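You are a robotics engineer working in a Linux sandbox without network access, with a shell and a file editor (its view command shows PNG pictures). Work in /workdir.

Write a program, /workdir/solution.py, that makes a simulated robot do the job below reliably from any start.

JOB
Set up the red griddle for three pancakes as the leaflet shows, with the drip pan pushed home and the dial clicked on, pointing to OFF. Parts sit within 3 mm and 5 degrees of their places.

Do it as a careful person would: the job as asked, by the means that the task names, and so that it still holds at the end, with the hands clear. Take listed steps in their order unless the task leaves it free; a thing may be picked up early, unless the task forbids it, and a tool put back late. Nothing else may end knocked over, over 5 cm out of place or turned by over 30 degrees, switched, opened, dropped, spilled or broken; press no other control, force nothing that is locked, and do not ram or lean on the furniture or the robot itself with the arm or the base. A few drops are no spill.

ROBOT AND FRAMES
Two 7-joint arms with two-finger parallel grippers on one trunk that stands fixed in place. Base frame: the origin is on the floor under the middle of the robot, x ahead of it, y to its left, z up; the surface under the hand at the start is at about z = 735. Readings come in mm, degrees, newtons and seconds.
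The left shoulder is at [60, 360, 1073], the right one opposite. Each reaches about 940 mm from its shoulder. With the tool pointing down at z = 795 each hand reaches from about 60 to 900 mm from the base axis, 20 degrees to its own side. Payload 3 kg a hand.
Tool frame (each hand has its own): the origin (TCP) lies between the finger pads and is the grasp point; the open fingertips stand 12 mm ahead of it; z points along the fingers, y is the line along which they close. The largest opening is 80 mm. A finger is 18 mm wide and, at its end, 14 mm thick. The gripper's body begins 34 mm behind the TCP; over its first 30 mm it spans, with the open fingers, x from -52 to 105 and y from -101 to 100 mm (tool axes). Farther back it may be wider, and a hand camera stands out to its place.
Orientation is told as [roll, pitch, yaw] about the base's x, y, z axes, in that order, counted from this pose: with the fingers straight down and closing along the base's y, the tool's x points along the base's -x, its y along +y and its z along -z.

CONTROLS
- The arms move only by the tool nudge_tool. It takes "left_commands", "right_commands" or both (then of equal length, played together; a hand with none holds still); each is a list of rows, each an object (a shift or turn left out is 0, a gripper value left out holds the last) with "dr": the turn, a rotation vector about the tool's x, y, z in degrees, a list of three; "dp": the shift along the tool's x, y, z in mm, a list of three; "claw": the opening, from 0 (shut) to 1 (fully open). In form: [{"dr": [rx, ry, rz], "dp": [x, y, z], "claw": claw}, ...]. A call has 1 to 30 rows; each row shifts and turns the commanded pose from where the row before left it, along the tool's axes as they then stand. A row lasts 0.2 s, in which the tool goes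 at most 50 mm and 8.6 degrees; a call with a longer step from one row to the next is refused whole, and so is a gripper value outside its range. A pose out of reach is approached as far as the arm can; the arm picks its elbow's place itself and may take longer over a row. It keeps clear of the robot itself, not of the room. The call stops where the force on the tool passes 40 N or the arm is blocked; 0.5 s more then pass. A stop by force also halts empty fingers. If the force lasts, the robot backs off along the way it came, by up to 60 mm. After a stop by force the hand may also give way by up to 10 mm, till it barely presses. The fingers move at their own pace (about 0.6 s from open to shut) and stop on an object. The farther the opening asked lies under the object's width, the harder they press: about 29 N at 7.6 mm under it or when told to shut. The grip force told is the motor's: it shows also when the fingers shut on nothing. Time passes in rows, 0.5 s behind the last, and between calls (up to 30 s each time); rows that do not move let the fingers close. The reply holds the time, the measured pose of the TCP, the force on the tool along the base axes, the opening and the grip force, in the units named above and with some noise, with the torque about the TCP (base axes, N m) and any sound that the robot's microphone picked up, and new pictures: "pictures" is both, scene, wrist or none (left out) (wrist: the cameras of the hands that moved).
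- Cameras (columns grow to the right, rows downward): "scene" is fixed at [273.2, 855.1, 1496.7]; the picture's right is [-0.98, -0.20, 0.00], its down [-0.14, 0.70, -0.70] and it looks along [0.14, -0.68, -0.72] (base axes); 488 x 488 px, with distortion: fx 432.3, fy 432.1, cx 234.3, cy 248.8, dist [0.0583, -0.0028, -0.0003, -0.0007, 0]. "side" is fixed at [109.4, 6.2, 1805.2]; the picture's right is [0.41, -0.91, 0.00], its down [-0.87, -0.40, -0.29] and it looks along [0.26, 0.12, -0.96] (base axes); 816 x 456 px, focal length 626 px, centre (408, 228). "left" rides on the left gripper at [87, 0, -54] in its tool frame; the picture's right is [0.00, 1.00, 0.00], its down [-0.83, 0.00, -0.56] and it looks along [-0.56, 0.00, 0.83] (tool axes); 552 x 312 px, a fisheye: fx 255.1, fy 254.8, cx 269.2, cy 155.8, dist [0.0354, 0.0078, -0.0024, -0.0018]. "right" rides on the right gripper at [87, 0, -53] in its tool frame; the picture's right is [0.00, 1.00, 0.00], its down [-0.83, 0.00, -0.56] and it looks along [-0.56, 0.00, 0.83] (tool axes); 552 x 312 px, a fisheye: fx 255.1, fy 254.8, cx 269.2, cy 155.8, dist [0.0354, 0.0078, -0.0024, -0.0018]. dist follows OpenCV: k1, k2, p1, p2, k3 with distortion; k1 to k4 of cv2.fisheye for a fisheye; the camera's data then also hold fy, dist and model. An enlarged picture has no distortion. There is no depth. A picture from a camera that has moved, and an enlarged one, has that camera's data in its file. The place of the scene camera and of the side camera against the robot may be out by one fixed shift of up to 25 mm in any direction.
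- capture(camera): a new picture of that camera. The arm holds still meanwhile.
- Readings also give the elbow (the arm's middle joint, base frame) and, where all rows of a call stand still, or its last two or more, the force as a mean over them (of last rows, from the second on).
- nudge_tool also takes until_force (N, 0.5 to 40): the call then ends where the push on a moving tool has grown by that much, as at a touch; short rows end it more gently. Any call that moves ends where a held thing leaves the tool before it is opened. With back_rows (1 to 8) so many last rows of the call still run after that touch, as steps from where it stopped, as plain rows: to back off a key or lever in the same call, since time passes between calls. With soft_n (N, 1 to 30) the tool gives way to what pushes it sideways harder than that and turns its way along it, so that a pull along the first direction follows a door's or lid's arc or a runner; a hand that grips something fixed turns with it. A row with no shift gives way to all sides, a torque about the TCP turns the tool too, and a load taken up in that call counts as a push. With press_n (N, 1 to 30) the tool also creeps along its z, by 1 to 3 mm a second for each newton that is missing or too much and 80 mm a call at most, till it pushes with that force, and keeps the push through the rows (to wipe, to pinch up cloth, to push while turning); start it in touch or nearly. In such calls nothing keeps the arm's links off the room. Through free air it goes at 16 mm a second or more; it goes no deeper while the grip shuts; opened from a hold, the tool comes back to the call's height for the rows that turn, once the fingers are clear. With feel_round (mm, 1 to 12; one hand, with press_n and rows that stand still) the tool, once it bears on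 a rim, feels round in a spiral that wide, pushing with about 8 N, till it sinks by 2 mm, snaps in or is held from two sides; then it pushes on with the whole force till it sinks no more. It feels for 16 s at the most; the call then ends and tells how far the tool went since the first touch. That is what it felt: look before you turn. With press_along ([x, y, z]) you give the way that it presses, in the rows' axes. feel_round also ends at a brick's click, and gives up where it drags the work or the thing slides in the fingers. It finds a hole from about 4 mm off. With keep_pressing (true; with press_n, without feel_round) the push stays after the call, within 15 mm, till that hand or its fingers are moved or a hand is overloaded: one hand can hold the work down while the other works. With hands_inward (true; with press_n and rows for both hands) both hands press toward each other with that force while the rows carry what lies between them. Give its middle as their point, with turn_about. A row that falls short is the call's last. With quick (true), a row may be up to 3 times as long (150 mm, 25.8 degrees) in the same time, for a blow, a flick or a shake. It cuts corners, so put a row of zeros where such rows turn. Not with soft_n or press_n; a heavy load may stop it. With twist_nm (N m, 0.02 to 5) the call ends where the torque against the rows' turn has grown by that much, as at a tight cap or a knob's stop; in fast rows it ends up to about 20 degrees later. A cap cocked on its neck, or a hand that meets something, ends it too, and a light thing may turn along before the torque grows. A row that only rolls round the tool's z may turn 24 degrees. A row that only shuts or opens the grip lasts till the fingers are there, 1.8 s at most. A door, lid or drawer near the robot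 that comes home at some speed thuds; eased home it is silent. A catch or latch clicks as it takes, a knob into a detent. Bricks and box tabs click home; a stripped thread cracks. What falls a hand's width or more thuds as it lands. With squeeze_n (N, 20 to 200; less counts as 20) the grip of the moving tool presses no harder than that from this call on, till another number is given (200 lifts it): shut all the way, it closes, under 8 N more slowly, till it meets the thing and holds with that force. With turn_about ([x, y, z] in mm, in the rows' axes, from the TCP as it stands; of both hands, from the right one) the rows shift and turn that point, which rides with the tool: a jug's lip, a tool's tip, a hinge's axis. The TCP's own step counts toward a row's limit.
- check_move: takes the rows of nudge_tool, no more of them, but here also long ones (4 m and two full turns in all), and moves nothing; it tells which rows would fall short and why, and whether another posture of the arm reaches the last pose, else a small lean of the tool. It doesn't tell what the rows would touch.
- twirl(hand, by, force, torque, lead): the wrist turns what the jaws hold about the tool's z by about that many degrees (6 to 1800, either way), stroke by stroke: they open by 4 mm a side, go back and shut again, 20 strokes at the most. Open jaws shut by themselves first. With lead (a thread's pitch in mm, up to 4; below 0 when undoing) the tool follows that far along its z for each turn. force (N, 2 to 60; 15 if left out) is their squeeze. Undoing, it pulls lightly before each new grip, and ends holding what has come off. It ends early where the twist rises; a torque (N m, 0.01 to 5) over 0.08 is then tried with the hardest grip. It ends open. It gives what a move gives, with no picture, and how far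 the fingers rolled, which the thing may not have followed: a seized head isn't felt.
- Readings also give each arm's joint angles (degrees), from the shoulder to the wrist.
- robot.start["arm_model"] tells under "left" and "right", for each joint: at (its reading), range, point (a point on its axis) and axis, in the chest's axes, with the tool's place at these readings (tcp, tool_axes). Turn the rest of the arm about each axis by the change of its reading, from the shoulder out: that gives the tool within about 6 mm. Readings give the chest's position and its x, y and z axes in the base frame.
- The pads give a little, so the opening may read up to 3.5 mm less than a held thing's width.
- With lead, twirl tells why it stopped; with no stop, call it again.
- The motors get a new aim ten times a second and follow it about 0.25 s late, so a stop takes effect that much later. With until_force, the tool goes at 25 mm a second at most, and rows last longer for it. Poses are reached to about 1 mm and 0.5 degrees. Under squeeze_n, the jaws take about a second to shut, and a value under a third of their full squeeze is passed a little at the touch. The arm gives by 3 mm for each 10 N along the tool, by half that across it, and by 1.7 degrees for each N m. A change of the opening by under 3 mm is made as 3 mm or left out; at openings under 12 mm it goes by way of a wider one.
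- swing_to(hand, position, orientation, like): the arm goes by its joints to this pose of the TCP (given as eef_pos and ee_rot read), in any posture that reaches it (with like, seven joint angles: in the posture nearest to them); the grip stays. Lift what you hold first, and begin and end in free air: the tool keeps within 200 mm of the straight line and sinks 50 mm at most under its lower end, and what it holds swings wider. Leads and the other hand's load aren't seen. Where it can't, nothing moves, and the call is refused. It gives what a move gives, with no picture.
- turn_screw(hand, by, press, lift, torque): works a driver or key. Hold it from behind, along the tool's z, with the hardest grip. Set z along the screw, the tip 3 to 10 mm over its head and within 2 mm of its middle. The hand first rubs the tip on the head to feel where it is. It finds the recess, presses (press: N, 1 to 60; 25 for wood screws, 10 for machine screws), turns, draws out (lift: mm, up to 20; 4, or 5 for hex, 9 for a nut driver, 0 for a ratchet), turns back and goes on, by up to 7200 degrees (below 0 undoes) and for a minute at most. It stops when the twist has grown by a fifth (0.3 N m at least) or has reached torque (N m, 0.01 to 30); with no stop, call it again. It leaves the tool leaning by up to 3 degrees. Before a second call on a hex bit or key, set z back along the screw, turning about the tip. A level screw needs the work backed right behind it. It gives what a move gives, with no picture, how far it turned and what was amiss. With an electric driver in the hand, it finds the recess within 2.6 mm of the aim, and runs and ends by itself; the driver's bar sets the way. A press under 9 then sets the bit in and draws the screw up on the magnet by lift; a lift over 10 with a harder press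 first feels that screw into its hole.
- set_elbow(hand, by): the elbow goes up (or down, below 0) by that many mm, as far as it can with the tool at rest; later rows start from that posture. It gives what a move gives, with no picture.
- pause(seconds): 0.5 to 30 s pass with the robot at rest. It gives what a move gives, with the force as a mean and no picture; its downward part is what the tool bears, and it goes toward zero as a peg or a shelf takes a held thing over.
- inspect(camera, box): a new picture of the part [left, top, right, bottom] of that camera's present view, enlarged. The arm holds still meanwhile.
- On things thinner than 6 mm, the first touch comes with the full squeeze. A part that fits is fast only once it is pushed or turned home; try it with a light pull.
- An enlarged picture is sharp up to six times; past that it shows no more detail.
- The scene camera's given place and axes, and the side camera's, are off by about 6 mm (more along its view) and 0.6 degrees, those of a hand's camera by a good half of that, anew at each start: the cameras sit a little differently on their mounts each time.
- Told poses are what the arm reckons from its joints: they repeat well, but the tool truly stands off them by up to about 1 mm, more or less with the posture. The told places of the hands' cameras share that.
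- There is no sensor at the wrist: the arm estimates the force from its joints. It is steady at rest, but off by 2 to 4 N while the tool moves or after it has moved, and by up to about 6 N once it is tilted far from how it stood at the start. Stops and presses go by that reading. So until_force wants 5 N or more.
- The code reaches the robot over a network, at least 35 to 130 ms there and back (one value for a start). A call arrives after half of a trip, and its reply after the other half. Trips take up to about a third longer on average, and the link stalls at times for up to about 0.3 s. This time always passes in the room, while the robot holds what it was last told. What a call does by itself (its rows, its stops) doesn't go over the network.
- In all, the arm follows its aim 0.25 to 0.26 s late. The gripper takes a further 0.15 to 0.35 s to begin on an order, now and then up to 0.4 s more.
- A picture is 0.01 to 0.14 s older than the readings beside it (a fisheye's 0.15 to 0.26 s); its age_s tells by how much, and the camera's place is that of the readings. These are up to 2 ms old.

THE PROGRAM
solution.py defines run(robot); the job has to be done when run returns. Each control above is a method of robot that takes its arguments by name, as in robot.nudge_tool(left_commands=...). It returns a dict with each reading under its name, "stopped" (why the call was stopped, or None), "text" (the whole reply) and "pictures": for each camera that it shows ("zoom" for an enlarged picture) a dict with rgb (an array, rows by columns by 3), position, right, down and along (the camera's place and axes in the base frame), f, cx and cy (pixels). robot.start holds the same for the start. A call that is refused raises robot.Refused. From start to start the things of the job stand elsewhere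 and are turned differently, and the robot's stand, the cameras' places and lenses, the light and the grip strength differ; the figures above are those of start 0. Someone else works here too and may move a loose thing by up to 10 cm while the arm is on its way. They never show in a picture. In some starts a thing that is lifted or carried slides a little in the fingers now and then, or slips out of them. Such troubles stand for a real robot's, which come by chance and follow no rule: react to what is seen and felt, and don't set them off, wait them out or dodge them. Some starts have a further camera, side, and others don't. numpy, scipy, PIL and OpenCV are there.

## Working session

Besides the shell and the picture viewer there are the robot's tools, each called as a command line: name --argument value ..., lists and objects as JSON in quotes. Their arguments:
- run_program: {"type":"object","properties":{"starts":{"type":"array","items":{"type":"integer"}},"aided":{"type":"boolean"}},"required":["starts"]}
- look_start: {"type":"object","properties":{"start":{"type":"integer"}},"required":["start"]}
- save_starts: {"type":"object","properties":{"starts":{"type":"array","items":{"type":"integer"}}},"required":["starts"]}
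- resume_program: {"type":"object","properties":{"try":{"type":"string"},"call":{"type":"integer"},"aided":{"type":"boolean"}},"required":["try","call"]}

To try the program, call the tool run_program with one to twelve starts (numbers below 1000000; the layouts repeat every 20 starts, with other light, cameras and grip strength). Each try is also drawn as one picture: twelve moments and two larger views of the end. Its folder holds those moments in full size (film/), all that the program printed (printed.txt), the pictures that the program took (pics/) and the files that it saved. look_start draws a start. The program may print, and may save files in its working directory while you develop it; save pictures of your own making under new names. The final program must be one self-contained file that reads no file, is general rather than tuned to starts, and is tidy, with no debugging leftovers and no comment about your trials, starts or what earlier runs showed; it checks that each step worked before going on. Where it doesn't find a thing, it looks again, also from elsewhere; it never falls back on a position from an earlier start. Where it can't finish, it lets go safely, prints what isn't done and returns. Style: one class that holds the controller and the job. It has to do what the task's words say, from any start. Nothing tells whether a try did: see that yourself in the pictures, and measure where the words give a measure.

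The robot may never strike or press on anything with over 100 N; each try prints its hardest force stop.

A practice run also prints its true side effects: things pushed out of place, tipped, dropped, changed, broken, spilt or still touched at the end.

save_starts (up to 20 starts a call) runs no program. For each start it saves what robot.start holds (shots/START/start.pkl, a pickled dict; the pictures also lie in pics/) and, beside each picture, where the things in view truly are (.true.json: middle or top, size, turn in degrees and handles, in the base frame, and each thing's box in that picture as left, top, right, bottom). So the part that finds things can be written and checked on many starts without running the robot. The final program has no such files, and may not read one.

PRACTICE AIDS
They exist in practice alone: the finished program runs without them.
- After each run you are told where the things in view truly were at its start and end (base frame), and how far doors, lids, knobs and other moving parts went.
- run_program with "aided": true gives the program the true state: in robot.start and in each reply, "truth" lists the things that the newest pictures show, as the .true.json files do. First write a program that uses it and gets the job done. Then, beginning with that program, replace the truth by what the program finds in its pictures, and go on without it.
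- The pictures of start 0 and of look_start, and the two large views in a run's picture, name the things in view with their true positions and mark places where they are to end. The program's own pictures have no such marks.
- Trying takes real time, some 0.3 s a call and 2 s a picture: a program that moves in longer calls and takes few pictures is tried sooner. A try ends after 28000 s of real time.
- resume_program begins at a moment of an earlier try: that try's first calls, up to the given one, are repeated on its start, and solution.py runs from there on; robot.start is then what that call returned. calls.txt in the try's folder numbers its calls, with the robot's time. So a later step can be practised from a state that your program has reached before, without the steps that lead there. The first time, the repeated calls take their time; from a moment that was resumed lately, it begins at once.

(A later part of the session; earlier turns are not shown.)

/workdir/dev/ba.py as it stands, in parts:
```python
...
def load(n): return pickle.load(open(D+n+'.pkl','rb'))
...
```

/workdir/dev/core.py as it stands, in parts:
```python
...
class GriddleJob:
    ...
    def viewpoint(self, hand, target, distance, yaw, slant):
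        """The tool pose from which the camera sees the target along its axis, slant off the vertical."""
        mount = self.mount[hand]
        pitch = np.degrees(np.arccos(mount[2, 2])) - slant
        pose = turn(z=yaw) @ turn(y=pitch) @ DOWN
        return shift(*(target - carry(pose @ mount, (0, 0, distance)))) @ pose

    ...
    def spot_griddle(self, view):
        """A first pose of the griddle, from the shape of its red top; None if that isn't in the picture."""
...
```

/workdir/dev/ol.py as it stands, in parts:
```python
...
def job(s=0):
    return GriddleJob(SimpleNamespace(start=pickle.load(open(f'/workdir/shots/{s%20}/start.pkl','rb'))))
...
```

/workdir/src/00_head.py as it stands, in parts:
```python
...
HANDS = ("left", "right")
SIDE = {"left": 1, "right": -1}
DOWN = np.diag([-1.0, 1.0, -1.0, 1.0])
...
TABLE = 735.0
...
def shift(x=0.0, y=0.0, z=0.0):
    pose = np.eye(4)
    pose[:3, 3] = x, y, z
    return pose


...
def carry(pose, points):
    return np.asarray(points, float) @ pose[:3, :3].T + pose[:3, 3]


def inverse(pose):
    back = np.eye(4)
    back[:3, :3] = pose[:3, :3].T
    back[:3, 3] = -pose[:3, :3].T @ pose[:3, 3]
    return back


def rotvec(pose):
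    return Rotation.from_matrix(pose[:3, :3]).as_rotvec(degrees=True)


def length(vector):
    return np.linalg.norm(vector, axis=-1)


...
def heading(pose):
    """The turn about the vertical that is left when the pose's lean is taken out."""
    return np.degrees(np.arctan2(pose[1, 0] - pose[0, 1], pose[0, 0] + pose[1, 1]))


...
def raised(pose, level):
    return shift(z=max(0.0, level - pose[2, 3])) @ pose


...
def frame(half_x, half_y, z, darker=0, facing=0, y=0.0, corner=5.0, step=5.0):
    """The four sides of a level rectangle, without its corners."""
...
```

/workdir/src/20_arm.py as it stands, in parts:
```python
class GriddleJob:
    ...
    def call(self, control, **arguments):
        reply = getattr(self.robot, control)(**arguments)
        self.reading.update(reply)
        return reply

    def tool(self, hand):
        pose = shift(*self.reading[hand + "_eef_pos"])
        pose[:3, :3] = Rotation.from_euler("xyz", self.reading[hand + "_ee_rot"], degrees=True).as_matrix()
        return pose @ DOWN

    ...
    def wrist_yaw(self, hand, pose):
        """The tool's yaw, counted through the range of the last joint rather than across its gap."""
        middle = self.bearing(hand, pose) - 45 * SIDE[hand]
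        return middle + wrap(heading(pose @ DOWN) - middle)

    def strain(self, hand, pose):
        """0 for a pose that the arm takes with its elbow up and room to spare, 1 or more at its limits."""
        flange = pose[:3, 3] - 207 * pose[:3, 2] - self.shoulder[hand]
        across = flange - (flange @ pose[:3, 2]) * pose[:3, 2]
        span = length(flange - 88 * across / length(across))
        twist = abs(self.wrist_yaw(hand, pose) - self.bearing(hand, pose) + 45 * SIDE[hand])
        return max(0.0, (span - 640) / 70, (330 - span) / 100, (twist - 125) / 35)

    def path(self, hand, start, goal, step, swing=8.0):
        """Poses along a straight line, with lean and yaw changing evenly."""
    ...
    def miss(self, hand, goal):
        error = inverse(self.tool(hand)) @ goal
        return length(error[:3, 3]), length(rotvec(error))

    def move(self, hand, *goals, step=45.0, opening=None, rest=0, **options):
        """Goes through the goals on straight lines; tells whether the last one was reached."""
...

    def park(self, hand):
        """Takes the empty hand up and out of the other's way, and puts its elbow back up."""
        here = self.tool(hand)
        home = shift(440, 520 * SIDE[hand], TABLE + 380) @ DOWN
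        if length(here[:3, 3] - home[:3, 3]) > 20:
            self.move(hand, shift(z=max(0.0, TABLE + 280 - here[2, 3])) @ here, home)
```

```bash
cd /workdir && cat dev/build.py dev/ol.py dev/t_survey.py /tmp/det.py
```

```text
import glob,sys
s=''.join(open(f).read() for f in sorted(glob.glob('/workdir/src/*.py')))
open('/workdir/dev/core.py','w').write(s)
for t in sys.argv[1:]: s+='\n\n'+open(t).read()
open('/workdir/solution.py','w').write(s)
import os; os.environ['OMP_NUM_THREADS']='1'; os.environ['OPENBLAS_NUM_THREADS']='1'
import sys,pickle,glob,time; sys.path.insert(0,'/workdir/dev')
import importlib,core
from core import *
np.set_printoptions(precision=2,suppress=True,linewidth=200)
def job(s=0):
    return GriddleJob(SimpleNamespace(start=pickle.load(open(f'/workdir/shots/{s%20}/start.pkl','rb'))))
def desc(p): return f"({p[0,3]:.1f},{p[1,3]:.1f},{p[2,3]:.1f}) yaw {heading(p):.1f} lean {lean(p):.1f}"
def draw(j,view,items,others=(),size=None,gamma=0.8):
    im=(255*(view.rgb[...,::-1]/255.)**gamma).astype(np.uint8).copy()
    for n,(kind,pose) in enumerate(items):
        rows=j.edges(view,kind,pose,others)
        for u in j.project(view,carry(pose,rows[:,:3]))[0]: cv2.circle(im,tuple(np.round(u*16).astype(int).tolist()),14,[(0,255,0),(255,0,255),(0,255,255),(255,255,0)][n%4],-1,cv2.LINE_AA,4)
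    im=im[::-1,::-1].copy()
    return cv2.resize(im,(size,size),interpolation=cv2.INTER_AREA) if size else im
def sheet(ims,out='/tmp/a.png',cols=3):
    ims=list(ims)
    while len(ims)%cols: ims.append(np.zeros_like(ims[0]))
    cv2.imwrite(out,np.vstack([np.hstack(ims[i:i+cols]) for i in range(0,len(ims),cols)]))
def calib(j,d,verbose=True):
    g=j.spot_griddle(d['first'])
    if verbose: print('spot',desc(g))
    for h in HANDS:
        p=j.solve_mount(h,d['cal_'+h],g); q=j.fit('griddle',p,d['cal_'+h],1,LEVEL)[1]; g=p
        if verbose: print(h,desc(p),round(q,2),j.mount_error[h][:3,3],rotvec(j.mount_error[h]))
    return p
def oldview(name):
    p=pickle.load(open(f'/workdir/runs/003_start0/{name}.pkl','rb')); t=shift(*p['tool'][0]); t[:3,:3]=p['tool'][1]
    return SimpleNamespace(hand=p['hand'],tool=t,width=80.,told=GriddleJob.told_camera(p),f=p['f'],centre=np.array([p['cx'],p['cy']]),rgb=p['rgb'],cache={})
def parfit(j,build,par,fixed,groups,reaches=(2,1.4,1,0.7,0.5),doubt=(5,5,5,5,5,5),cam=0.3,pw=2.0):
    """groups: list of (pose, views[, others]). Fits shape parameters, poses and small per-view camera shifts."""
    keys=[k for k in par if k not in fixed]; views=[(g,v) for g,G in enumerate(groups) for v in G[1]]
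    x=np.r_[[par[k] for k in keys],np.zeros(6*len(groups)+3*len(views))]; x0=x.copy(); nk=len(keys)
    def state(x):
        core.SHAPES['tmp']=build(SimpleNamespace(**dict(par,**dict(zip(keys,x)))))
        P=[displaced(G[0],x[nk+6*g:][:6],G[0][:3,3]) for g,G in enumerate(groups)]
        return [shift(*x[nk+6*len(groups)+3*i:][:3])@P[g] for i,(g,v) in enumerate(views)],P
    def allrows(v,p):
        m=core.SHAPES['tmp']; eye=carry(inverse(p),j.camera(v)[:3,3]); rows=[m.edges]
        for radius,low,high,darker in m.outlines:
            for s in(-1,1):
                a=np.arctan2(eye[1],eye[0])+s*np.arccos(min(1,radius/length(eye[:2]))); o=np.array([np.cos(a),np.sin(a),0])
                r=line(radius*o+low*UP,radius*o+high*UP,darker*o,step=(high-low)/9.5)
                if length(eye[:2])<1.3*radius: r[:,10:]=-eye
                rows.append(r)
        return np.vstack(rows),eye
    for reach in reaches:
        M=[]
        for (g,v),p in zip(views,state(x)[0]):
            rows,eye=allrows(v,p); ok=(((eye-rows[:,:3])*rows[:,10:]).sum(1)>=0)&j.in_sight(v,carry(p,rows[:,:3]),[('tmp',p),*(groups[g][2] if len(groups[g])>2 else ())])
            M.append((ok,*j.match(v,rows[ok],p,reach)))
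        def res(x):
            o=[]
            for (g,v),p,(ok,goal,n,st) in zip(views,state(x)[0],M):
                u,sc=j.project(v,carry(p,allrows(v,p)[0][ok,:3])); o.append(((u-goal)*n).sum(1)*sc*np.sqrt(st)/max(0.15,0.3*reach))
            e=x[nk:]
            return np.concatenate(o+[(x-x0)[:nk]/pw,(e[:6*len(groups)].reshape(-1,6)/doubt).ravel()*2,e[6*len(groups):]/cam*2])
        x=least_squares(res,x,loss='cauchy',max_nfev=8).x
    PV,P=state(x)
    print({k:round(float(v),2) for k,v in zip(keys,x)},[desc(p) for p in P])
    return [draw(j,v,[('tmp',p)],gamma=0.7) for (g,v),p in zip(views,PV)],PV
import pickle,time
def run(robot):
    j=GriddleJob(robot); out={'mount':j.mount,'truth':robot.start.get('truth')}
    G=np.array([t for t in robot.start['truth'] if t['name']=='red griddle'][0]['centre']); G[2]=781
    seen={}
    def shot(h,pose,target=None,size=None):
        ok=j.move(h,pose,rest=2); v=j.picture(h,target,size)
        for t in j.reading.get('truth') or []: seen[(t['name'],tuple(t['centre']))]=t
        print(h,ok,j.stopped,pose[:3,3].round(),round(j.strain(h,pose),2),j.reading[h+'_joint angles']); return v
    j.park('right')
    out['first']=shot('left',j.viewpoint('left',np.array([540,180,781.]),400,0,10))
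    for h in HANDS:
        s=SIDE[h]; out['cal_'+h]=[]; out['sur_'+h]=[]
        b=j.bearing(h,shift(*G))
        for yaw,slant in ([(0,10),(70,15),(0,35),(-70,15)] if s>0 else [(0,30),(60,40),(110,30),(60,15)]):
            out['cal_'+h].append(shot(h,j.viewpoint(h,G,320,yaw,slant),G,350))
        for dx,dy in [(50,140),(-110,140),(-110,300),(50,300),(50,460),(-110,460)]:
            out['sur_'+h].append(shot(h,j.viewpoint(h,G+[dx,s*dy,0],350,0,14 if dx>0 else 4)))
        j.park(h)
    out['seen']=list(seen.values())
    pickle.dump(out,open('survey.pkl','wb'))
import sys; sys.path.insert(0,'/workdir/dev')
from ol import *
NAMES={'plate':'griddle plate','ring':'pancake ring','collar':'paper collar','cover':'steam cover','pan':'drip pan','dial':'heat dial'}
s=int(sys.argv[1]); j=job(s); d=pickle.load(open(f'runs/005_start{s}/survey.pkl','rb')); g=calib(j,d)
V=d['sur_left']+d['sur_right']; low=g[:2,3]+(-310,-560); high=g[:2,3]+(220,560)
t=time.time(); E=j.edge_map(V,low,high); print('map',round(time.time()-t,1))
for kind,n in KIT.items():
    t=time.time(); m=SHAPES[kind]
    rests=[shift(z=z)@turn(z=y) for z in ((1,7) if m.round else (6,)) for y in ([0] if m.round else np.arange(0,360,{'plate':4,'pan':10,'dial':20}[kind]))]
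    P=j.proposals(kind,E,low,rests,2*n+4); t1=time.time()-t; o=[]
    for p in P:
        vs=j.best_views(V,kind,p); db=(3,3,3,5,5,4) if kind!='plate' else (3,3,3,2,2,2)
        q,sc=j.search(kind,p,vs,db); q,sh=j.fit(kind,q,vs,2,db)
        c=carry(q,m.bounds[0].mean(0)); e=min([length(c-t['centre']) for t in d['seen'] if t['name']==NAMES[kind]])
        o.append(f"{'*' if e<6 else ' '}{e:.0f}:{sc:.2f}/{sh:.2f}"+(f"/{j.brightness(vs,carry(q,m.dark)):.2f}" if len(m.dark) else ''))
    print(kind,round(t1,1),round(time.time()-t,1),' '.join(o))
```

View /workdir/start0/pics/000_side.png

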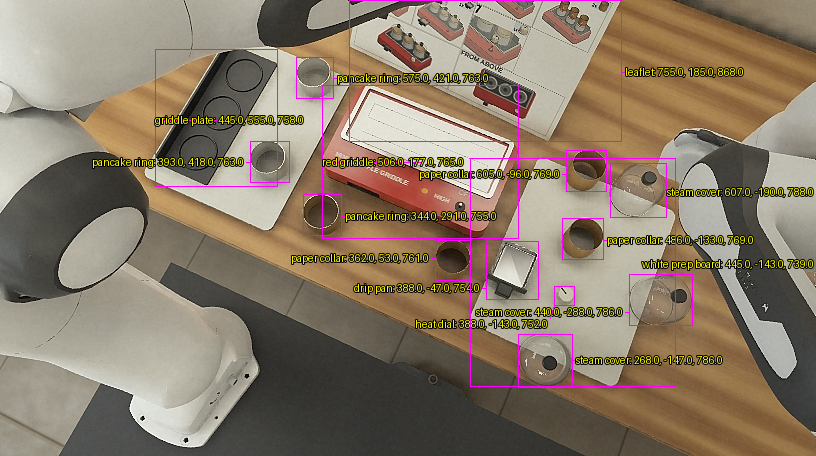

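View /workdir/start0/pics/000_scene.png

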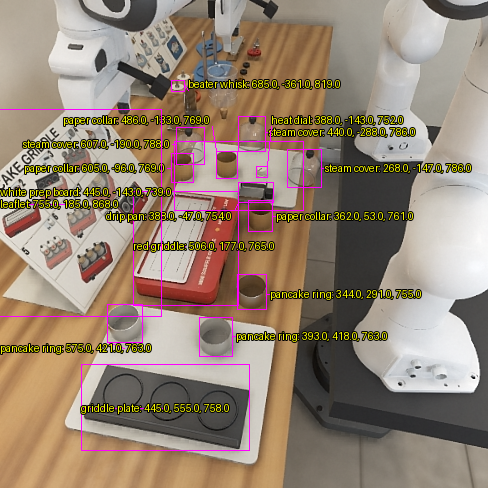

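```bash
cd /workdir && cat dev/t_exp.py dev/t_exp2.py; ls runs/006_start0 runs/008_start0; python3 -c "
import json
d=json.load(open('shots/0/pics/000_side.true.json'))
print(json.dumps(d)[:3000])"
```

```text
import pickle,time
np.set_printoptions(precision=1,suppress=True,linewidth=200)
LOG=open('log.txt','w')
def log(*a): print(*a,file=LOG,flush=True)
def desc(p): return f"({p[0,3]:.1f},{p[1,3]:.1f},{p[2,3]:.1f}) yaw {heading(p):.1f} tilt {rotvec(p@turn(z=-heading(p)))[:2]}"
def run(robot):
    j=GriddleJob(robot); V={}
    def say(n,h):
        r=j.reading; log(n,h,desc(j.tool(h)@DOWN),'w',j.width(h),'g',r[h+'_grip_force'],'F',j.force(h),'M',r[h+'_moment'],'stop',j.stopped,[l for l in r['text'].split('\n') if 'sound' in l or 'heard' in l or 'felt' in l or 'feel' in l])
    def truth(name,near):
        c=[t for t in j.reading.get('truth') or [] if name in t['name']]
        return min(c,key=lambda t:length(np.array(t['centre'])-near[:3,3])) if c else None
    def keep(n,v): V[n]=SimpleNamespace(**dict(vars(v),cache={})); pickle.dump(V,open('views.pkl','wb')); return v
    G=np.array([506,177,781.]); g=shift(506,177,735)@turn(z=-89.5); GG={}
    j.park('right')
    for h in HANDS:
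        vs=[]
        for yaw,slant in ([(0,10),(70,15),(0,35),(-70,15)] if h=='left' else [(0,30),(60,40),(110,30),(60,15)]):
            j.move(h,j.viewpoint(h,G,320,yaw,slant),rest=2); vs.append(j.picture(h,G,350))
        GG[h]=j.solve_mount(h,vs,g); j.park(h); log(h,desc(GG[h]))
    V['me']=j.mount_error; V['GG']=GG
    def cycle(n,h,kind,pose,grip,opening,place,size,lift=70,squeeze=200,drop=0,under=()):
        t=pose@grip; mid=carry(pose,SHAPES[kind].middle*UP*0.7)
        j.move(h,shift(z=1000-j.tool(h)[2,3])@j.tool(h),shift(z=1000-t[2,3])@t,shift(z=130)@t,opening=80,rest=2); a=keep(n+'_a',j.picture(h,mid,size))
        j.move(h,shift(z=50)@t,rest=2); b=keep(n+'_b',j.picture(h,mid,size))
        d=(3,3,2,3,3,3)
        pose,sh=j.fit(kind,j.search(kind,pose,[a,b],d)[0],[a,b],2,d); log(n,'found',desc(pose),round(sh,2),truth(kind,pose))
        t=pose@grip
        j.move(h,shift(z=30)@t,opening=opening,rest=3); j.move(h,t,until_force=8); say(n+' down',h)
        j.nudge(h,[{'claw':0},{},{},{}],squeeze_n=squeeze); say(n+' shut',h)
        held=inverse(j.tool(h))@pose
        j.move(h,shift(z=lift)@t,step=20,rest=3); say(n+' lifted',h)
        v=keep(n+'_held',j.picture(h,carry(j.tool(h)@held,SHAPES[kind].middle*UP*0.7),size))
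        p,sh=j.fit(kind,j.search(kind,j.tool(h)@held,[v],(2,2,2,2,2,2))[0],[v],2,(2,2,2,3,3,3)); log(n,'slid',desc(inverse(j.tool(h)@held)@p),round(sh,2),truth(kind,p),desc(p))
        held=inverse(j.tool(h))@p; V[n+'_in']=held
        goal=GG[h]@place; t=goal@inverse(held)
        j.move(h,shift(z=960-j.tool(h)[2,3])@j.tool(h),shift(z=960-t[2,3])@t,step=30); say(n+' over',h)
        return goal,held
    def hover(n,h,kind,goal,held,off,size):
        j.move(h,goal@shift(*off)@inverse(held),step=25,rest=3)
        v=keep(n+'_hover',j.picture(h,carry(j.tool(h)@held,SHAPES[kind].middle*UP*0.5),size)); w=keep(n+'_wide',j.picture(h))
        p,sh=j.fit(kind,j.tool(h)@held,[v],2,(2,2,2,3,3,3)); log(n,'slid2',desc(inverse(j.tool(h)@held)@p),round(sh,2))
        return inverse(j.tool(h))@p
    def leave(n,h,kind,goal,opening,size):
        j.nudge(h,[{'claw':opening/80},{},{},{}]); say(n+' open',h)
        j.move(h,shift(z=70)@j.tool(h),step=20,rest=2); v=keep(n+'_after',j.picture(h,carry(goal,SHAPES[kind].middle*UP*0.5),size))
        p,sh=j.fit(kind,j.search(kind,goal,[v],(2,2,2,2,2,2))[0],[v],2,(2,2,2,3,3,3)); log(n,'after',desc(inverse(goal)@p),round(sh,2),truth(kind,goal),desc(goal))
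    h='left'
    goal,held=cycle('plate',h,'plate',shift(445,555,743),shift(0,47,22.5)@DOWN,20,RECESS,400)
    held=hover('plate',h,'plate',goal,held,(0,0,16),400)
    j.move(h,goal@shift(z=-2)@inverse(held),step=2,until_force=6); say('plate set',h); log(desc(inverse(goal)@j.tool(h)@held))
    leave('plate',h,'plate',goal,14,400)
    for i,(x,y,z) in enumerate([(344,291,735),(393,418,743),(575,421,743)]):
        n=f'ring{i}'; goal,held=cycle(n,h,'ring',shift(x,y,z)@turn(z=-90),shift(0,0,35)@turn(z=90)@DOWN,80,RECESS@SEATS[i],110)
        held=hover(n,h,'ring',goal,held,(0,0,14),130)
        j.move(h,goal@shift(z=-2)@inverse(held),step=3,until_force=6); say(n+' set',h); log(desc(inverse(goal)@j.tool(h)@held))
        leave(n,h,'ring',goal,70,120)
    j.park(h); h='right'
    for i,(x,y,z) in enumerate([(362,53,735),(486,-133,743),(605,-96,743)]):
        grip=shift(0,0,52)@turn(z=90)@DOWN if i<2 else shift(28.2,0,53)@turn(z=90)@DOWN
        n=f'collar{i}'; goal,held=cycle(n,h,'collar',shift(x,y,z)@turn(z=-90),grip,80 if i<2 else 24,RECESS@SEATS[i],110,squeeze=[20,200,20][i])
        held=hover(n,h,'collar',goal,held,(0,0,48),130)
        j.move(h,goal@shift(z=2)@inverse(held),step=4,until_force=6); say(n+' set',h); log(desc(inverse(goal)@j.tool(h)@held))
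        leave(n,h,'collar',goal,68 if i<2 else 14,120)
    for i,p in enumerate([shift(268,-147,786)@turn(y=-11)@shift(z=-45),shift(440,-288,786)@turn(x=10)@shift(z=-45),shift(607,-190,743)]):
        n=f'cover{i}'; goal,held=cycle(n,h,'cover',p@turn(z=-90),shift(0,0,85)@turn(z=90)@DOWN,50,RECESS@SEATS[i],150)
        held=hover(n,h,'cover',goal,held,(0,0,60),170)
        j.move(h,goal@shift(z=-2)@inverse(held),step=4,until_force=6); say(n+' set',h); log(desc(inverse(goal)@j.tool(h)@held))
        leave(n,h,'cover',goal,40,160)
    n='pan'; goal,held=cycle(n,h,'pan',shift(388,-47,743)@turn(z=-90),shift(0,-37,15)@turn(z=90)@DOWN,46,SLOT@shift(y=-80),130)
    held=hover(n,h,'pan',goal,held,(0,0,1.5),150); goal=GG[h]@SLOT
    for y in(-62,-40,-20,-8,5):
        j.move(h,goal@shift(0,y,1.2)@inverse(held),step=3,until_force=25); say(n+' in',h); log(desc(inverse(goal)@j.tool(h)@held)); log(j.reading['text'] if y==5 else '')
    leave(n,h,'pan',goal,40,150)
    n='dial'; goal,held=cycle(n,h,'dial',shift(388,-143,743)@turn(z=-29),shift(0,0,17.5)@turn(z=90)@turn(y=-15)@DOWN,50,SHAFT,60)
    held=hover(n,h,'dial',goal,held,(0,0,22),80)
    for z in (12,8,4,0,-5):
        j.move(h,goal@shift(z=z)@inverse(held),step=2,until_force=25); say(n+' set',h); log(desc(inverse(goal)@j.tool(h)@held))
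    log(j.reading['text'])
    leave(n,h,'dial',goal,40,70)
    j.park(h)
import pickle,time
np.set_printoptions(precision=1,suppress=True,linewidth=200)
LOG=open('log.txt','w')
def log(*a): print(*a,file=LOG,flush=True)
def desc(p): return f"({p[0,3]:.1f},{p[1,3]:.1f},{p[2,3]:.1f}) yaw {heading(p):.1f} tilt {rotvec(p@turn(z=-heading(p)))[:2]}"
def run(robot):
    old=pickle.load(open('/workdir/runs/006_start0/views.pkl','rb')); s0=pickle.load(open('/workdir/shots/0/start.pkl','rb'))
    j=GriddleJob(SimpleNamespace(start=s0)); V={}; now=dict(robot.start)
    class R:
        start=s0
        def __getattr__(self,k): return getattr(robot,k)
    j.robot=R(); j.reading.update(now); j.mount_error=old['me']; j.mount_error['right']=shift(z=-1.8)@j.mount_error['right']
    def say(n,h):
        r=j.reading; log(n,h,desc(j.tool(h)@DOWN),'w',j.width(h),'g',r[h+'_grip_force'],'F',j.force(h),'M',r[h+'_moment'],'stop',bool(j.stopped),r.get(h+'_mean force'),[l for l in r['text'].split('\n') if 'sound' in l or 'heard' in l or 'felt' in l or 'feel' in l])
    def truth(name,near):
        c=[t for t in j.reading.get('truth') or [] if name in t['name']]
        return min(c,key=lambda t:length(np.array(t['centre'])-near[:3,3])) if c else None
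    def keep(n,v): V[n]=SimpleNamespace(**dict(vars(v),cache={})); pickle.dump(V,open('views.pkl','wb')); return v
    G=np.array([506,177,781.]); g=shift(506,177,735)@turn(z=-89.5); GG={}
    h='right'; vs=[]
    j.move(h,shift(z=100)@j.tool(h))
    for yaw,slant in [(0,30),(40,40)]:
        j.move(h,j.viewpoint(h,G,330,yaw,slant),rest=2,opening=80); vs.append(j.picture(h,G,350))
    GG[h],sh=j.fit('griddle',g,vs,3,LEVEL,[('plate',g@RECESS)]); log(desc(GG[h]),sh)
    V['me']=j.mount_error; V['GG']=GG
    def cycle(n,h,kind,pose,grip,opening,place,size,lift=70,squeeze=200,drop=0,under=()):
        t=pose@grip; mid=carry(pose,SHAPES[kind].middle*UP*0.7)
        j.move(h,shift(z=1000-j.tool(h)[2,3])@j.tool(h),shift(z=1000-t[2,3])@t,shift(z=130)@t,opening=80,rest=2); a=keep(n+'_a',j.picture(h,mid,size))
        j.move(h,shift(z=50)@t,rest=2); b=keep(n+'_b',j.picture(h,mid,size))
        d=(3,3,2,3,3,3)
        pose,sh=j.fit(kind,j.search(kind,pose,[a,b],d)[0],[a,b],2,d); log(n,'found',desc(pose),round(sh,2),truth(kind,pose))
        t=pose@grip
        j.move(h,shift(z=30)@t,opening=opening,rest=3); j.move(h,t,until_force=8); say(n+' down',h)
        j.nudge(h,[{'claw':0},{},{},{}],squeeze_n=squeeze); say(n+' shut',h)
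        held=inverse(j.tool(h))@pose
        j.move(h,shift(z=lift)@t,step=20,rest=3); say(n+' lifted',h)
        v=keep(n+'_held',j.picture(h,carry(j.tool(h)@held,SHAPES[kind].middle*UP*0.7),size))
        p,sh=j.fit(kind,j.search(kind,j.tool(h)@held,[v],(2,2,2,2,2,2))[0],[v],2,(2,2,2,3,3,3)); log(n,'slid',desc(inverse(j.tool(h)@held)@p),round(sh,2),truth(kind,p),desc(p))
        held=inverse(j.tool(h))@p; V[n+'_in']=held
        goal=GG[h]@place; t=goal@inverse(held)
        j.move(h,shift(z=960-j.tool(h)[2,3])@j.tool(h),shift(z=960-t[2,3])@t,step=30); say(n+' over',h)
        return goal,held
    def hover(n,h,kind,goal,held,off,size):
        j.move(h,goal@shift(*off)@inverse(held),step=25,rest=3)
        v=keep(n+'_hover',j.picture(h,carry(j.tool(h)@held,SHAPES[kind].middle*UP*0.5),size)); w=keep(n+'_wide',j.picture(h))
        p,sh=j.fit(kind,j.tool(h)@held,[v],2,(2,2,2,3,3,3)); log(n,'slid2',desc(inverse(j.tool(h)@held)@p),round(sh,2))
        return inverse(j.tool(h))@p
    def leave(n,h,kind,goal,opening,size):
        j.nudge(h,[{'claw':opening/80},{},{},{}]); say(n+' open',h)
        j.move(h,shift(z=70)@j.tool(h),step=20,rest=2); v=keep(n+'_after',j.picture(h,carry(goal,SHAPES[kind].middle*UP*0.5),size))
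        p,sh=j.fit(kind,j.search(kind,goal,[v],(2,2,2,2,2,2))[0],[v],2,(2,2,2,3,3,3)); log(n,'after',desc(inverse(goal)@p),round(sh,2),truth(kind,goal),desc(goal))
    h='right'
    def find(n,kind,pose,grip,size):
        t=pose@grip; mid=carry(pose,SHAPES[kind].middle*UP*0.7)
        j.move(h,shift(z=1000-j.tool(h)[2,3])@j.tool(h),shift(z=1000-t[2,3])@t,shift(z=130)@t,opening=80,rest=2); a=keep(n+'_a',j.picture(h,mid,size))
        j.move(h,shift(z=60)@t,rest=2); b=keep(n+'_b',j.picture(h,mid,size)); d=(3,3,2,3,3,3)
        pose,sh=j.fit(kind,j.search(kind,pose,[a,b],d)[0],[a,b],2,d); log(n,'found',desc(pose),round(sh,2),truth(kind,pose)); return pose
    def shake(n,kind,pose,size):
        t=j.tool(h); held=inverse(t)@pose
        for k,goals in enumerate([[shift(z=40)@t],[shift(z=100)@t,shift(-60,0,100)@t,shift(z=100)@t,shift(z=40)@t]]):
            j.move(h,*goals,step=25,rest=3); say(n+' lifted',h)
            v=keep(n+f'_held{k}',j.picture(h,carry(j.tool(h)@held,SHAPES[kind].middle*UP*0.7),size))
            p,sh=j.fit(kind,j.search(kind,j.tool(h)@held,[v],(2,2,2,2,2,2))[0],[v],2,(2,2,2,3,3,3)); log(n,'slid',desc(inverse(j.tool(h)@held)@p),round(sh,2),truth(kind,p))
        j.move(h,shift(z=1)@t,step=10)
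    grip=shift(-28.2,0,54)@turn(z=90)@DOWN
    p=find('c0','collar',shift(605,-94,743)@turn(z=-90),grip,110); p=shift(*p[:2,3],743)@turn(z=-90)
    j.nudge(h,[{'claw':0.25},{},{}]); j.move(h,shift(z=25)@p@grip,rest=2); keep('c0_low',j.picture(h,carry(p,(0,0,40)),120)); j.move(h,p@grip,until_force=8); j.nudge(h,[{'claw':0},{},{},{}]); say('c0 shut',h)
    shake('c0','collar',p,110); j.nudge(h,[{'claw':0.2},{},{}]); say('c0 open',h)
    grip=shift(0,-37,15)@turn(z=90)@DOWN
    p=find('pan','pan',shift(388,-47,743)@turn(z=-90),grip,130); dz=743-p[2,3]; p=shift(z=dz)@p; log('dz',dz)
    j.nudge(h,[{'claw':0.55},{},{}]); j.move(h,shift(z=30)@p@grip,rest=3); j.move(h,p@grip,until_force=8); j.nudge(h,[{'claw':0},{},{},{}]); say('pan shut',h); held=inverse(j.tool(h))@p
    g=GG[h].copy(); g[2,3]=735; goal=g@SLOT
    j.move(h,shift(z=120)@j.tool(h),goal@shift(0,-85,120)@inverse(held),step=25)
    for y,z in ((-45,100),(-45,70),(-85,50)):
        j.move(h,goal@shift(0,y,z)@inverse(held),step=20,rest=3); keep(f'pan_h{z}',j.picture(h))
    j.move(h,goal@shift(0,-75,2)@inverse(held),step=10,rest=3); keep('pan_h2',j.picture(h))
    for y in(-68,-64,-60,-55,-50,-40,-30):
        j.move(h,goal@shift(0,y,2)@inverse(held),step=3,until_force=25,rest=3); say('pan in',h); log(desc(inverse(goal)@j.tool(h)@held),'')
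    j.nudge(h,[{'claw':0.5},{},{}]); say('open',h)
    push=shift(0,-55,17)@turn(z=90)@DOWN
    keep('pan_half',j.picture(h)); log(truth('pan',goal)); j.move(h,goal@shift(0,-42,0)@push,step=10); j.nudge(h,[{'claw':0},{},{},{}]); say('behind',h)
    for y in (-32,-26,-20,-14,-9,-6,-4,-3,-2,-1,0,1,2,3,4,6):
        j.move(h,goal@shift(0,y,0)@push,step=2,until_force=25,rest=3); say(f'push {y}',h); log(desc(inverse(goal)@j.tool(h)@inverse(push))[:22])
        if y>-5 and y%2==0: j.picture(h); log(truth('pan',goal),truth('red gr',goal))
    j.move(h,goal@shift(0,-10,0)@push,goal@shift(0,-10,90)@push,step=15,rest=2); keep('pan_end',j.picture(h)); log(truth('pan',goal),truth('red gr',goal))
runs/006_start0:
calls.txt
film
film.png
log.txt
pics
printed.txt
solution.py
views.pkl

runs/008_start0:
calls.txt
film
film.png
log.txt
pics
printed.txt
solution.py
views.pkl
{"time_s": 0.0, "things": [{"name": "red griddle", "centre": [506.0, 177.0, 765.0], "size": [310.0, 177.0, 60.0], "yaw": -89.0, "tilt": 0, "foot_top_z": [735.0, 794.0], "box": [322, 85, 518, 238]}, {"name": "griddle plate", "centre": [445.0, 555.0, 758.0], "size": [270.0, 100.0, 30.0], "yaw": 0.0, "tilt": 0, "foot_top_z": [743.0, 773.0], "box": [155, 49, 277, 186]}, {"name": "pancake ring", "centre": [344.0, 291.0, 755.0], "size": [62.0, 62.0, 40.0], "yaw": -49.0, "tilt": 0, "foot_top_z": [735.0, 775.0], "box": [303, 194, 341, 235]}, {"name": "paper collar", "centre": [362.0, 53.0, 761.0], "size": [57.0, 57.0, 52.0], "yaw": -3.0, "tilt": 0, "foot_top_z": [735.0, 787.0], "box": [435, 240, 470, 280]}, {"name": "steam cover", "centre": [268.0, -147.0, 786.0], "size": [78.0, 78.0, 90.0], "yaw": 104.0, "tilt": 11, "foot_top_z": [733.0, 839.0], "box": [518, 334, 572, 387]}, {"name": "pancake ring", "centre": [393.0, 418.0,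 763.0], "size": [62.0, 62.0, 40.0], "yaw": -115.0, "tilt": 0, "foot_top_z": [743.0, 783.0], "box": [250, 141, 289, 182]}, {"name": "paper collar", "centre": [486.0, -133.0, 769.0], "size": [57.0, 57.0, 52.0], "yaw": 116.0, "tilt": 0, "foot_top_z": [743.0, 795.0], "box": [562, 218, 603, 259]}, {"name": "steam cover", "centre": [440.0, -288.0, 786.0], "size": [78.0, 78.0, 90.0], "yaw": -164.0, "tilt": 10, "foot_top_z": [733.0, 839.0], "box": [629, 274, 692, 325]}, {"name": "pancake ring", "centre": [575.0, 421.0, 763.0], "size": [62.0, 62.0, 40.0], "yaw": -90.0, "tilt": 0, "foot_top_z": [743.0, 783.0], "box": [296, 57, 333, 98]}, {"name": "paper collar", "centre": [605.0, -96.0, 769.0], "size": [57.0, 57.0, 52.0], "yaw": -15.0, "tilt": 0, "foot_top_z": [743.0, 795.0], "box": [566, 150, 606, 191]}, {"name": "steam cover", "centre": [607.0, -190.0, 788.0], "size": [78.0, 78.0, 90.0], "yaw": 174.0, "tilt": 0, "foot_top_z": [743.0, 833.0], "box": [610, 163, 666, 217]}, {"name": "drip pan", "centre": [388.0, -47.0, 754.0], "size": [70.0, 92.0, 22.0], "yaw": -90.0, "tilt": 0, "foot_top_z": [743.0, 765.0], "box": [486, 241, 538, 299]}, {"name": "heat dial", "centre": [388.0, -143.0, 752.0], "size": [32.0, 32.0, 18.0], "yaw": -29.0, "tilt": 0, "foot_top_z": [743.0, 761.0], "box": [554, 286, 574, 305]}, {"name": "leaflet", "centre": [755.0, 185.0, 868.0], "size": [420.0, 193.0, 265.0], "yaw": -94.0, "tilt": 0, "foot_top_z": [735.0, 1000.0], "box": [349, 0, 621, 141]}, {"name": "white prep board", "centre": [445.0, -143.0, 739.0], "size": [260.0, 330.0, 8.0], "yaw": -90.0, "tilt": 0, "foot_top_z": [735.0, 743.0], "box": [470, 158, 675, 386]}, {"name": "beater whisk", "centre": [685.0, -361.0, 819.0], "size": [40.0, 40.0, 140.0], "yaw": -90.0, "tilt": 0, "foot_top_z": [749.0, 889.0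]}]}
```

```bash
cd /workdir && cat > dev/lay.py <<'EOF'
import json,glob,numpy as np
def things(s):
    seen={}
    for f in sorted(glob.glob(f'/workdir/shots/{s%20}/pics/*.true.json')):
        for t in json.load(open(f))['things']: seen[(t['name'],tuple(t['centre']))]=t
    return list(seen.values())
EOF
python3 - <<'EOF'
import sys; sys.path.insert(0,'/workdir/dev')
from lay import *
ab={'griddle plate':'P','pancake ring':'R','paper collar':'C','steam cover':'V','drip pan':'N','heat dial':'D','leaflet':'L'}
for s in range(20):
    T=things(s); g=[t for t in T if t['name']=='red griddle'][0]; a=np.radians(g['yaw']); R=np.array([[np.cos(a),np.sin(a)],[-np.sin(a),np.cos(a)]])
    o=[]
    for k in ab:
        for t in T:
            if t['name']==k:
                p=R@(np.array(t['centre'][:2])-g['centre'][:2]); o.append(f"{ab[k]}({p[0]:.0f},{p[1]:.0f}"+(f",y{(t['yaw']-g['yaw']+180)%360-180:.0f}" if ab[k] in 'PNDL' else '')+(f",t{t['tilt']}" if t['tilt'] else '')+")")
    print(s,g['centre'][:2],g['yaw'],' '.join(o), {t['name'] for t in T}-set(ab)-{'red griddle','white prep board','beater whisk'})
EOF
```

```text
0 [506.0, 177.0] -89.0 P(-379,-54,y89) R(-117,-160) R(-243,-109) R(-243,73) C(121,-146) C(310,-25) C(275,94) V(320,-244,t11) V(464,-74,t10) V(369,95) N(222,-122,y-1) D(318,-124,y60) L(-4,249,y-5) set()
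1 [551.0, 225.0] -90.0 P(-409,52,y-101) R(-124,-176) R(-250,-115) R(-213,82) C(318,-138) C(316,-31) C(280,121,t14) V(447,-158) V(404,-56) V(447,51) N(155,-182,y114,t5) D(201,-94,y-83) L(-46,276,y-4) set()
2 [594.0, 228.0] -91.0 P(-420,44,y-80) R(-244,-158) R(-213,-73) R(-221,64) C(310,-152) C(311,-44) C(305,96) V(410,-154) V(466,-30,t10) V(414,96) N(227,-102,y1) D(194,19,y-160) {'wooden crank knob'}
3 [518.0, 165.0] -95.0 P(-434,-11,y107) R(-172,-181,t12) R(-221,-79) R(-262,9) C(128,-171) C(302,-47) C(225,84) V(458,-201,t7) V(408,-4) V(430,109,t9) N(243,-168,y-135) D(211,15,y30) {'whisk rack'}
4 [562.0, 135.0] -90.0 P(-448,37,y-82,t6) R(-251,-158) R(-150,-161,t8) R(-230,-39) C(309,-172) C(310,-64) C(305,44) V(404,-238,t11) V(412,-106) V(404,50) N(173,-187,y-73,t7) D(229,22,y71) L(-56,262,y1) set()
5 [556.0, 232.0] -91.0 P(-422,-125,y112) R(-132,-160) R(-242,-157) R(-244,40) C(309,-163) C(329,-74) C(323,70) V(409,-167) V(430,-62) V(417,59) N(184,-152,y93,t9) D(210,-74,y-33) {'whisk rack'}
6 [491.0, 170.0] -88.0 P(-398,25,y-94) R(-190,-159,t13) R(-258,-34) R(-217,79) C(295,-143) C(303,-30) C(270,106) V(442,-191,t9) V(390,-56) V(376,83) N(179,-166,y-72) D(199,-88,y5) L(-64,254,y0) {'whisk rack'}
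7 [504.0, 282.0] -95.0 P(-391,-49,y95) R(-177,-188) R(-269,-80) R(-275,63) C(324,-139) C(318,-31) C(306,76) V(424,-135) V(415,-23) V(464,105,t9) N(238,-96,y5) D(146,-171,y165) {'whisk rack'}
8 [508.0, 224.0] -90.0 P(-431,-63,y-4) R(-165,-167,t9) R(-217,-41) R(-293,71) C(281,-187) C(206,21) C(303,45) V(403,-175) V(386,-69) V(403,49) N(115,-183,y56) D(232,-66,y-96) L(59,268,y-14) set()
9 [529.0, 163.0] -90.0 P(-420,-99,y87) R(-134,-165) R(-291,-62) R(-262,21) C(282,-166) C(293,-86) C(287,91,t14) V(397,-215) V(390,-88) V(402,41) N(112,-204,y-67) D(212,-125,y-12) {'whisk rack'}
10 [587.0, 123.0] -95.0 P(-427,-72,y-69) R(-183,-181) R(-243,-63) R(-221,42) C(228,-35) C(301,-10) C(269,134) V(446,-151,t9) V(398,-1) V(446,105,t11) N(219,-136,y-85) D(210,53,y30) L(-154,250,y3) {'wooden crank knob'}
11 [500.0, 175.0] -90.0 P(-420,-11,y-77) R(-194,-148) R(-246,-55) R(-265,55) C(304,-163) C(329,-5) C(233,92) V(409,-195) V(438,-68) V(365,100) N(222,-112,y0) D(199,25,y161) {'whisk rack'}
12 [513.0, 169.0] -89.0 P(-416,-1,y-93) R(-131,-188) R(-251,-66) R(-271,69) C(112,-153) C(300,-73) C(219,71) V(330,-249,t12) V(437,-72) V(452,51,t11) N(214,-129,y-1) D(259,3,y79) L(-90,258,y6) {'whisk rack'}
13 [611.0, 81.0] -83.0 P(-443,-86,y-14) R(-178,-163,t9) R(-246,-36) R(-315,91) C(307,-185) C(289,-67) C(270,50) V(385,-227) V(399,-115) V(413,-4) N(197,-207,y-4) D(211,-81,y-51) {'wooden crank knob'}
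14 [507.0, 173.0] -87.0 P(-402,51,y72) R(-231,-162) R(-246,-65) R(-256,49) C(288,-179) C(300,-72) C(305,36) V(443,-227,t8) V(396,-80) V(405,32) N(211,-122,y-5) D(221,4,y20) L(101,251,y6) {'whisk rack'}
15 [568.0, 234.0] -85.0 P(-376,-40,y85) R(-222,-176) R(-262,-51) R(-237,53) C(306,-177) C(110,-168) C(278,63) V(449,-213,t12) V(405,-109) V(435,53,t10) N(219,-150,y-5) D(305,-34,y126) {'whisk rack'}
16 [551.0, 175.0] -90.0 P(-414,-93,y98) R(-160,-152,t9) R(-283,-112) R(-228,74) C(313,-142) C(307,-56) C(320,85) V(404,-168) V(404,-56) V(404,56) N(150,-177,y-82,t5) D(190,34,y50) {'whisk rack'}
17 [515.0, 119.0] -85.0 P(-391,-36,y85) R(-157,-149) R(-296,-129) R(-259,92) C(281,-203) C(319,-94) C(225,33) V(429,-239,t11) V(445,-118,t11) V(426,48,t10) N(204,-145,y-5) D(108,-176,y-91) L(72,243,y-11) {'whisk rack'}
18 [581.0, 126.0] -91.0 P(-379,-86,y93) R(-113,-213) R(-254,-155) R(-230,43) C(308,-189) C(309,-81) C(266,63) V(425,-243,t10) V(406,-79) V(372,77) N(207,-202,y157) D(201,-19,y78) L(-46,247,y-5) set()
19 [513.0, 222.0] -91.0 P(-440,-108,y116) R(-258,-188) R(-246,-91) R(-240,29) C(301,-173) C(261,-90) C(297,82) V(401,-177) V(374,-45) V(440,92,t8) N(147,-183,y116,t5) D(205,-12,y-37) L(64,228,y2) set()
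```

```bash
cd /workdir && python3 - <<'EOF'
import re
p='src/20_arm.py'; s=open(p).read()
i=s.index('    def park(self, hand):')
s=s[:i]+'''    def park(self, hand):
        """Takes the empty hand up and out of the other's way, and puts its elbow back up."""
        home = shift(400, 620 * SIDE[hand], TABLE + 380) @ DOWN
        if self.miss(hand, home)[0] > 20:
            self.move(hand, raised(self.tool(hand), TABLE + 280), home)
        if abs(self.reading[hand + "_joint angles"][2]) > 90:
            self.call("swing_to", hand=hand, position=home[:3, 3].tolist(), orientation=[0, 0, 0],
                      like=self.robot.start[hand + "_joint angles"])
'''
open(p,'w').write(s)
EOF
cat > src/45_survey.py <<'EOF'

    def glance(self, hand, pose, target=None, size=None):
        self.move(hand, pose, rest=2)
        return self.picture(hand, target, size)

    def views_round(self, hand, target, distance, size, count):
        """Pictures of a point from easy poses that differ as much as they can."""
        poses = [self.viewpoint(hand, target, distance, yaw, slant) for yaw in range(-105, 106, 15) for slant in (10, 25, 40)]
        ease = np.array([-200 * self.strain(hand, pose) for pose in poses])
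        chosen = [poses[np.argmax(ease - [abs(heading(pose @ DOWN)) / 10 for pose in poses])]]
        while len(chosen) < count:
            apart = [min(length(rotvec(inverse(pose) @ other)) for other in chosen) for pose in poses]
            chosen.append(poses[np.argmax(ease + np.minimum(apart, 70))])
        chosen.sort(key=lambda pose: self.wrist_yaw(hand, pose))
        return [self.glance(hand, pose, target, size) for pose in chosen]

    def sweep(self, hand, griddle, spots, yaw=0.0):
        """Pictures from above of spots that are given in the griddle's frame."""
        return [self.glance(hand, self.viewpoint(hand, carry(griddle, (x, y, 46)), 350, yaw, 14 if y > 0 else 4)) for x, y in spots]
EOF
cat > dev/t_survey.py <<'EOF'
import pickle,time
def run(robot):
    j=GriddleJob(robot); out={}; seen={}; L=open('log.txt','w')
    pic=j.picture
    def picture(h,*a):
        v=pic(h,*a)
        for t in j.reading.get('truth') or []: seen[(t['name'],tuple(t['centre']))]=t
        print(h,j.stopped,j.tool(h)[:3,3].round(),round(j.wrist_yaw(h,j.tool(h))),round(j.strain(h,j.tool(h)),2),j.reading[h+'_joint angles'],file=L); return v
    j.picture=picture
    j.park('right')
    out['first']=j.glance('left',j.viewpoint('left',np.array([540,150,781.]),420,0,10))
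    g=j.spot_griddle(out['first']); out['first'].cache={}
    if g is None: print('no griddle'); pickle.dump(out,open('survey.pkl','wb')); return
    for h in HANDS:
        s=SIDE[h]
        out['cal_'+h]=j.views_round(h,carry(g,(0,0,46)),320,350,4)
        out['sur_'+h]=j.sweep(h,g,[(-s*x,y) for x,y in [(140,50),(140,-110),(300,-110),(300,50),(460,50),(460,-110)]])
        j.park(h)
    out['seen']=list(seen.values())
    pickle.dump(out,open('survey.pkl','wb'))
EOF
python3 dev/build.py dev/t_survey.py && python3 -c "
import sys; sys.path.insert(0,'dev')
from ol import *
j=job(0); print(j.robot.start['left_joint angles'], j.shoulder, j.strain('left',shift(400,620,TABLE+380)@DOWN))"; df -h /workdir | tail -1; du -sh runs
```

```text
[8.6, -0.4, 4.2, 114.8, 0.0, 65.6, 12.8] {'left': array([  59.9,  360.1, 1072.9]), 'right': array([  59.9, -359.9, 1072.9])} 0.0
/dev/vda        252G  1.9G   80G   3% /
380M	runs
```

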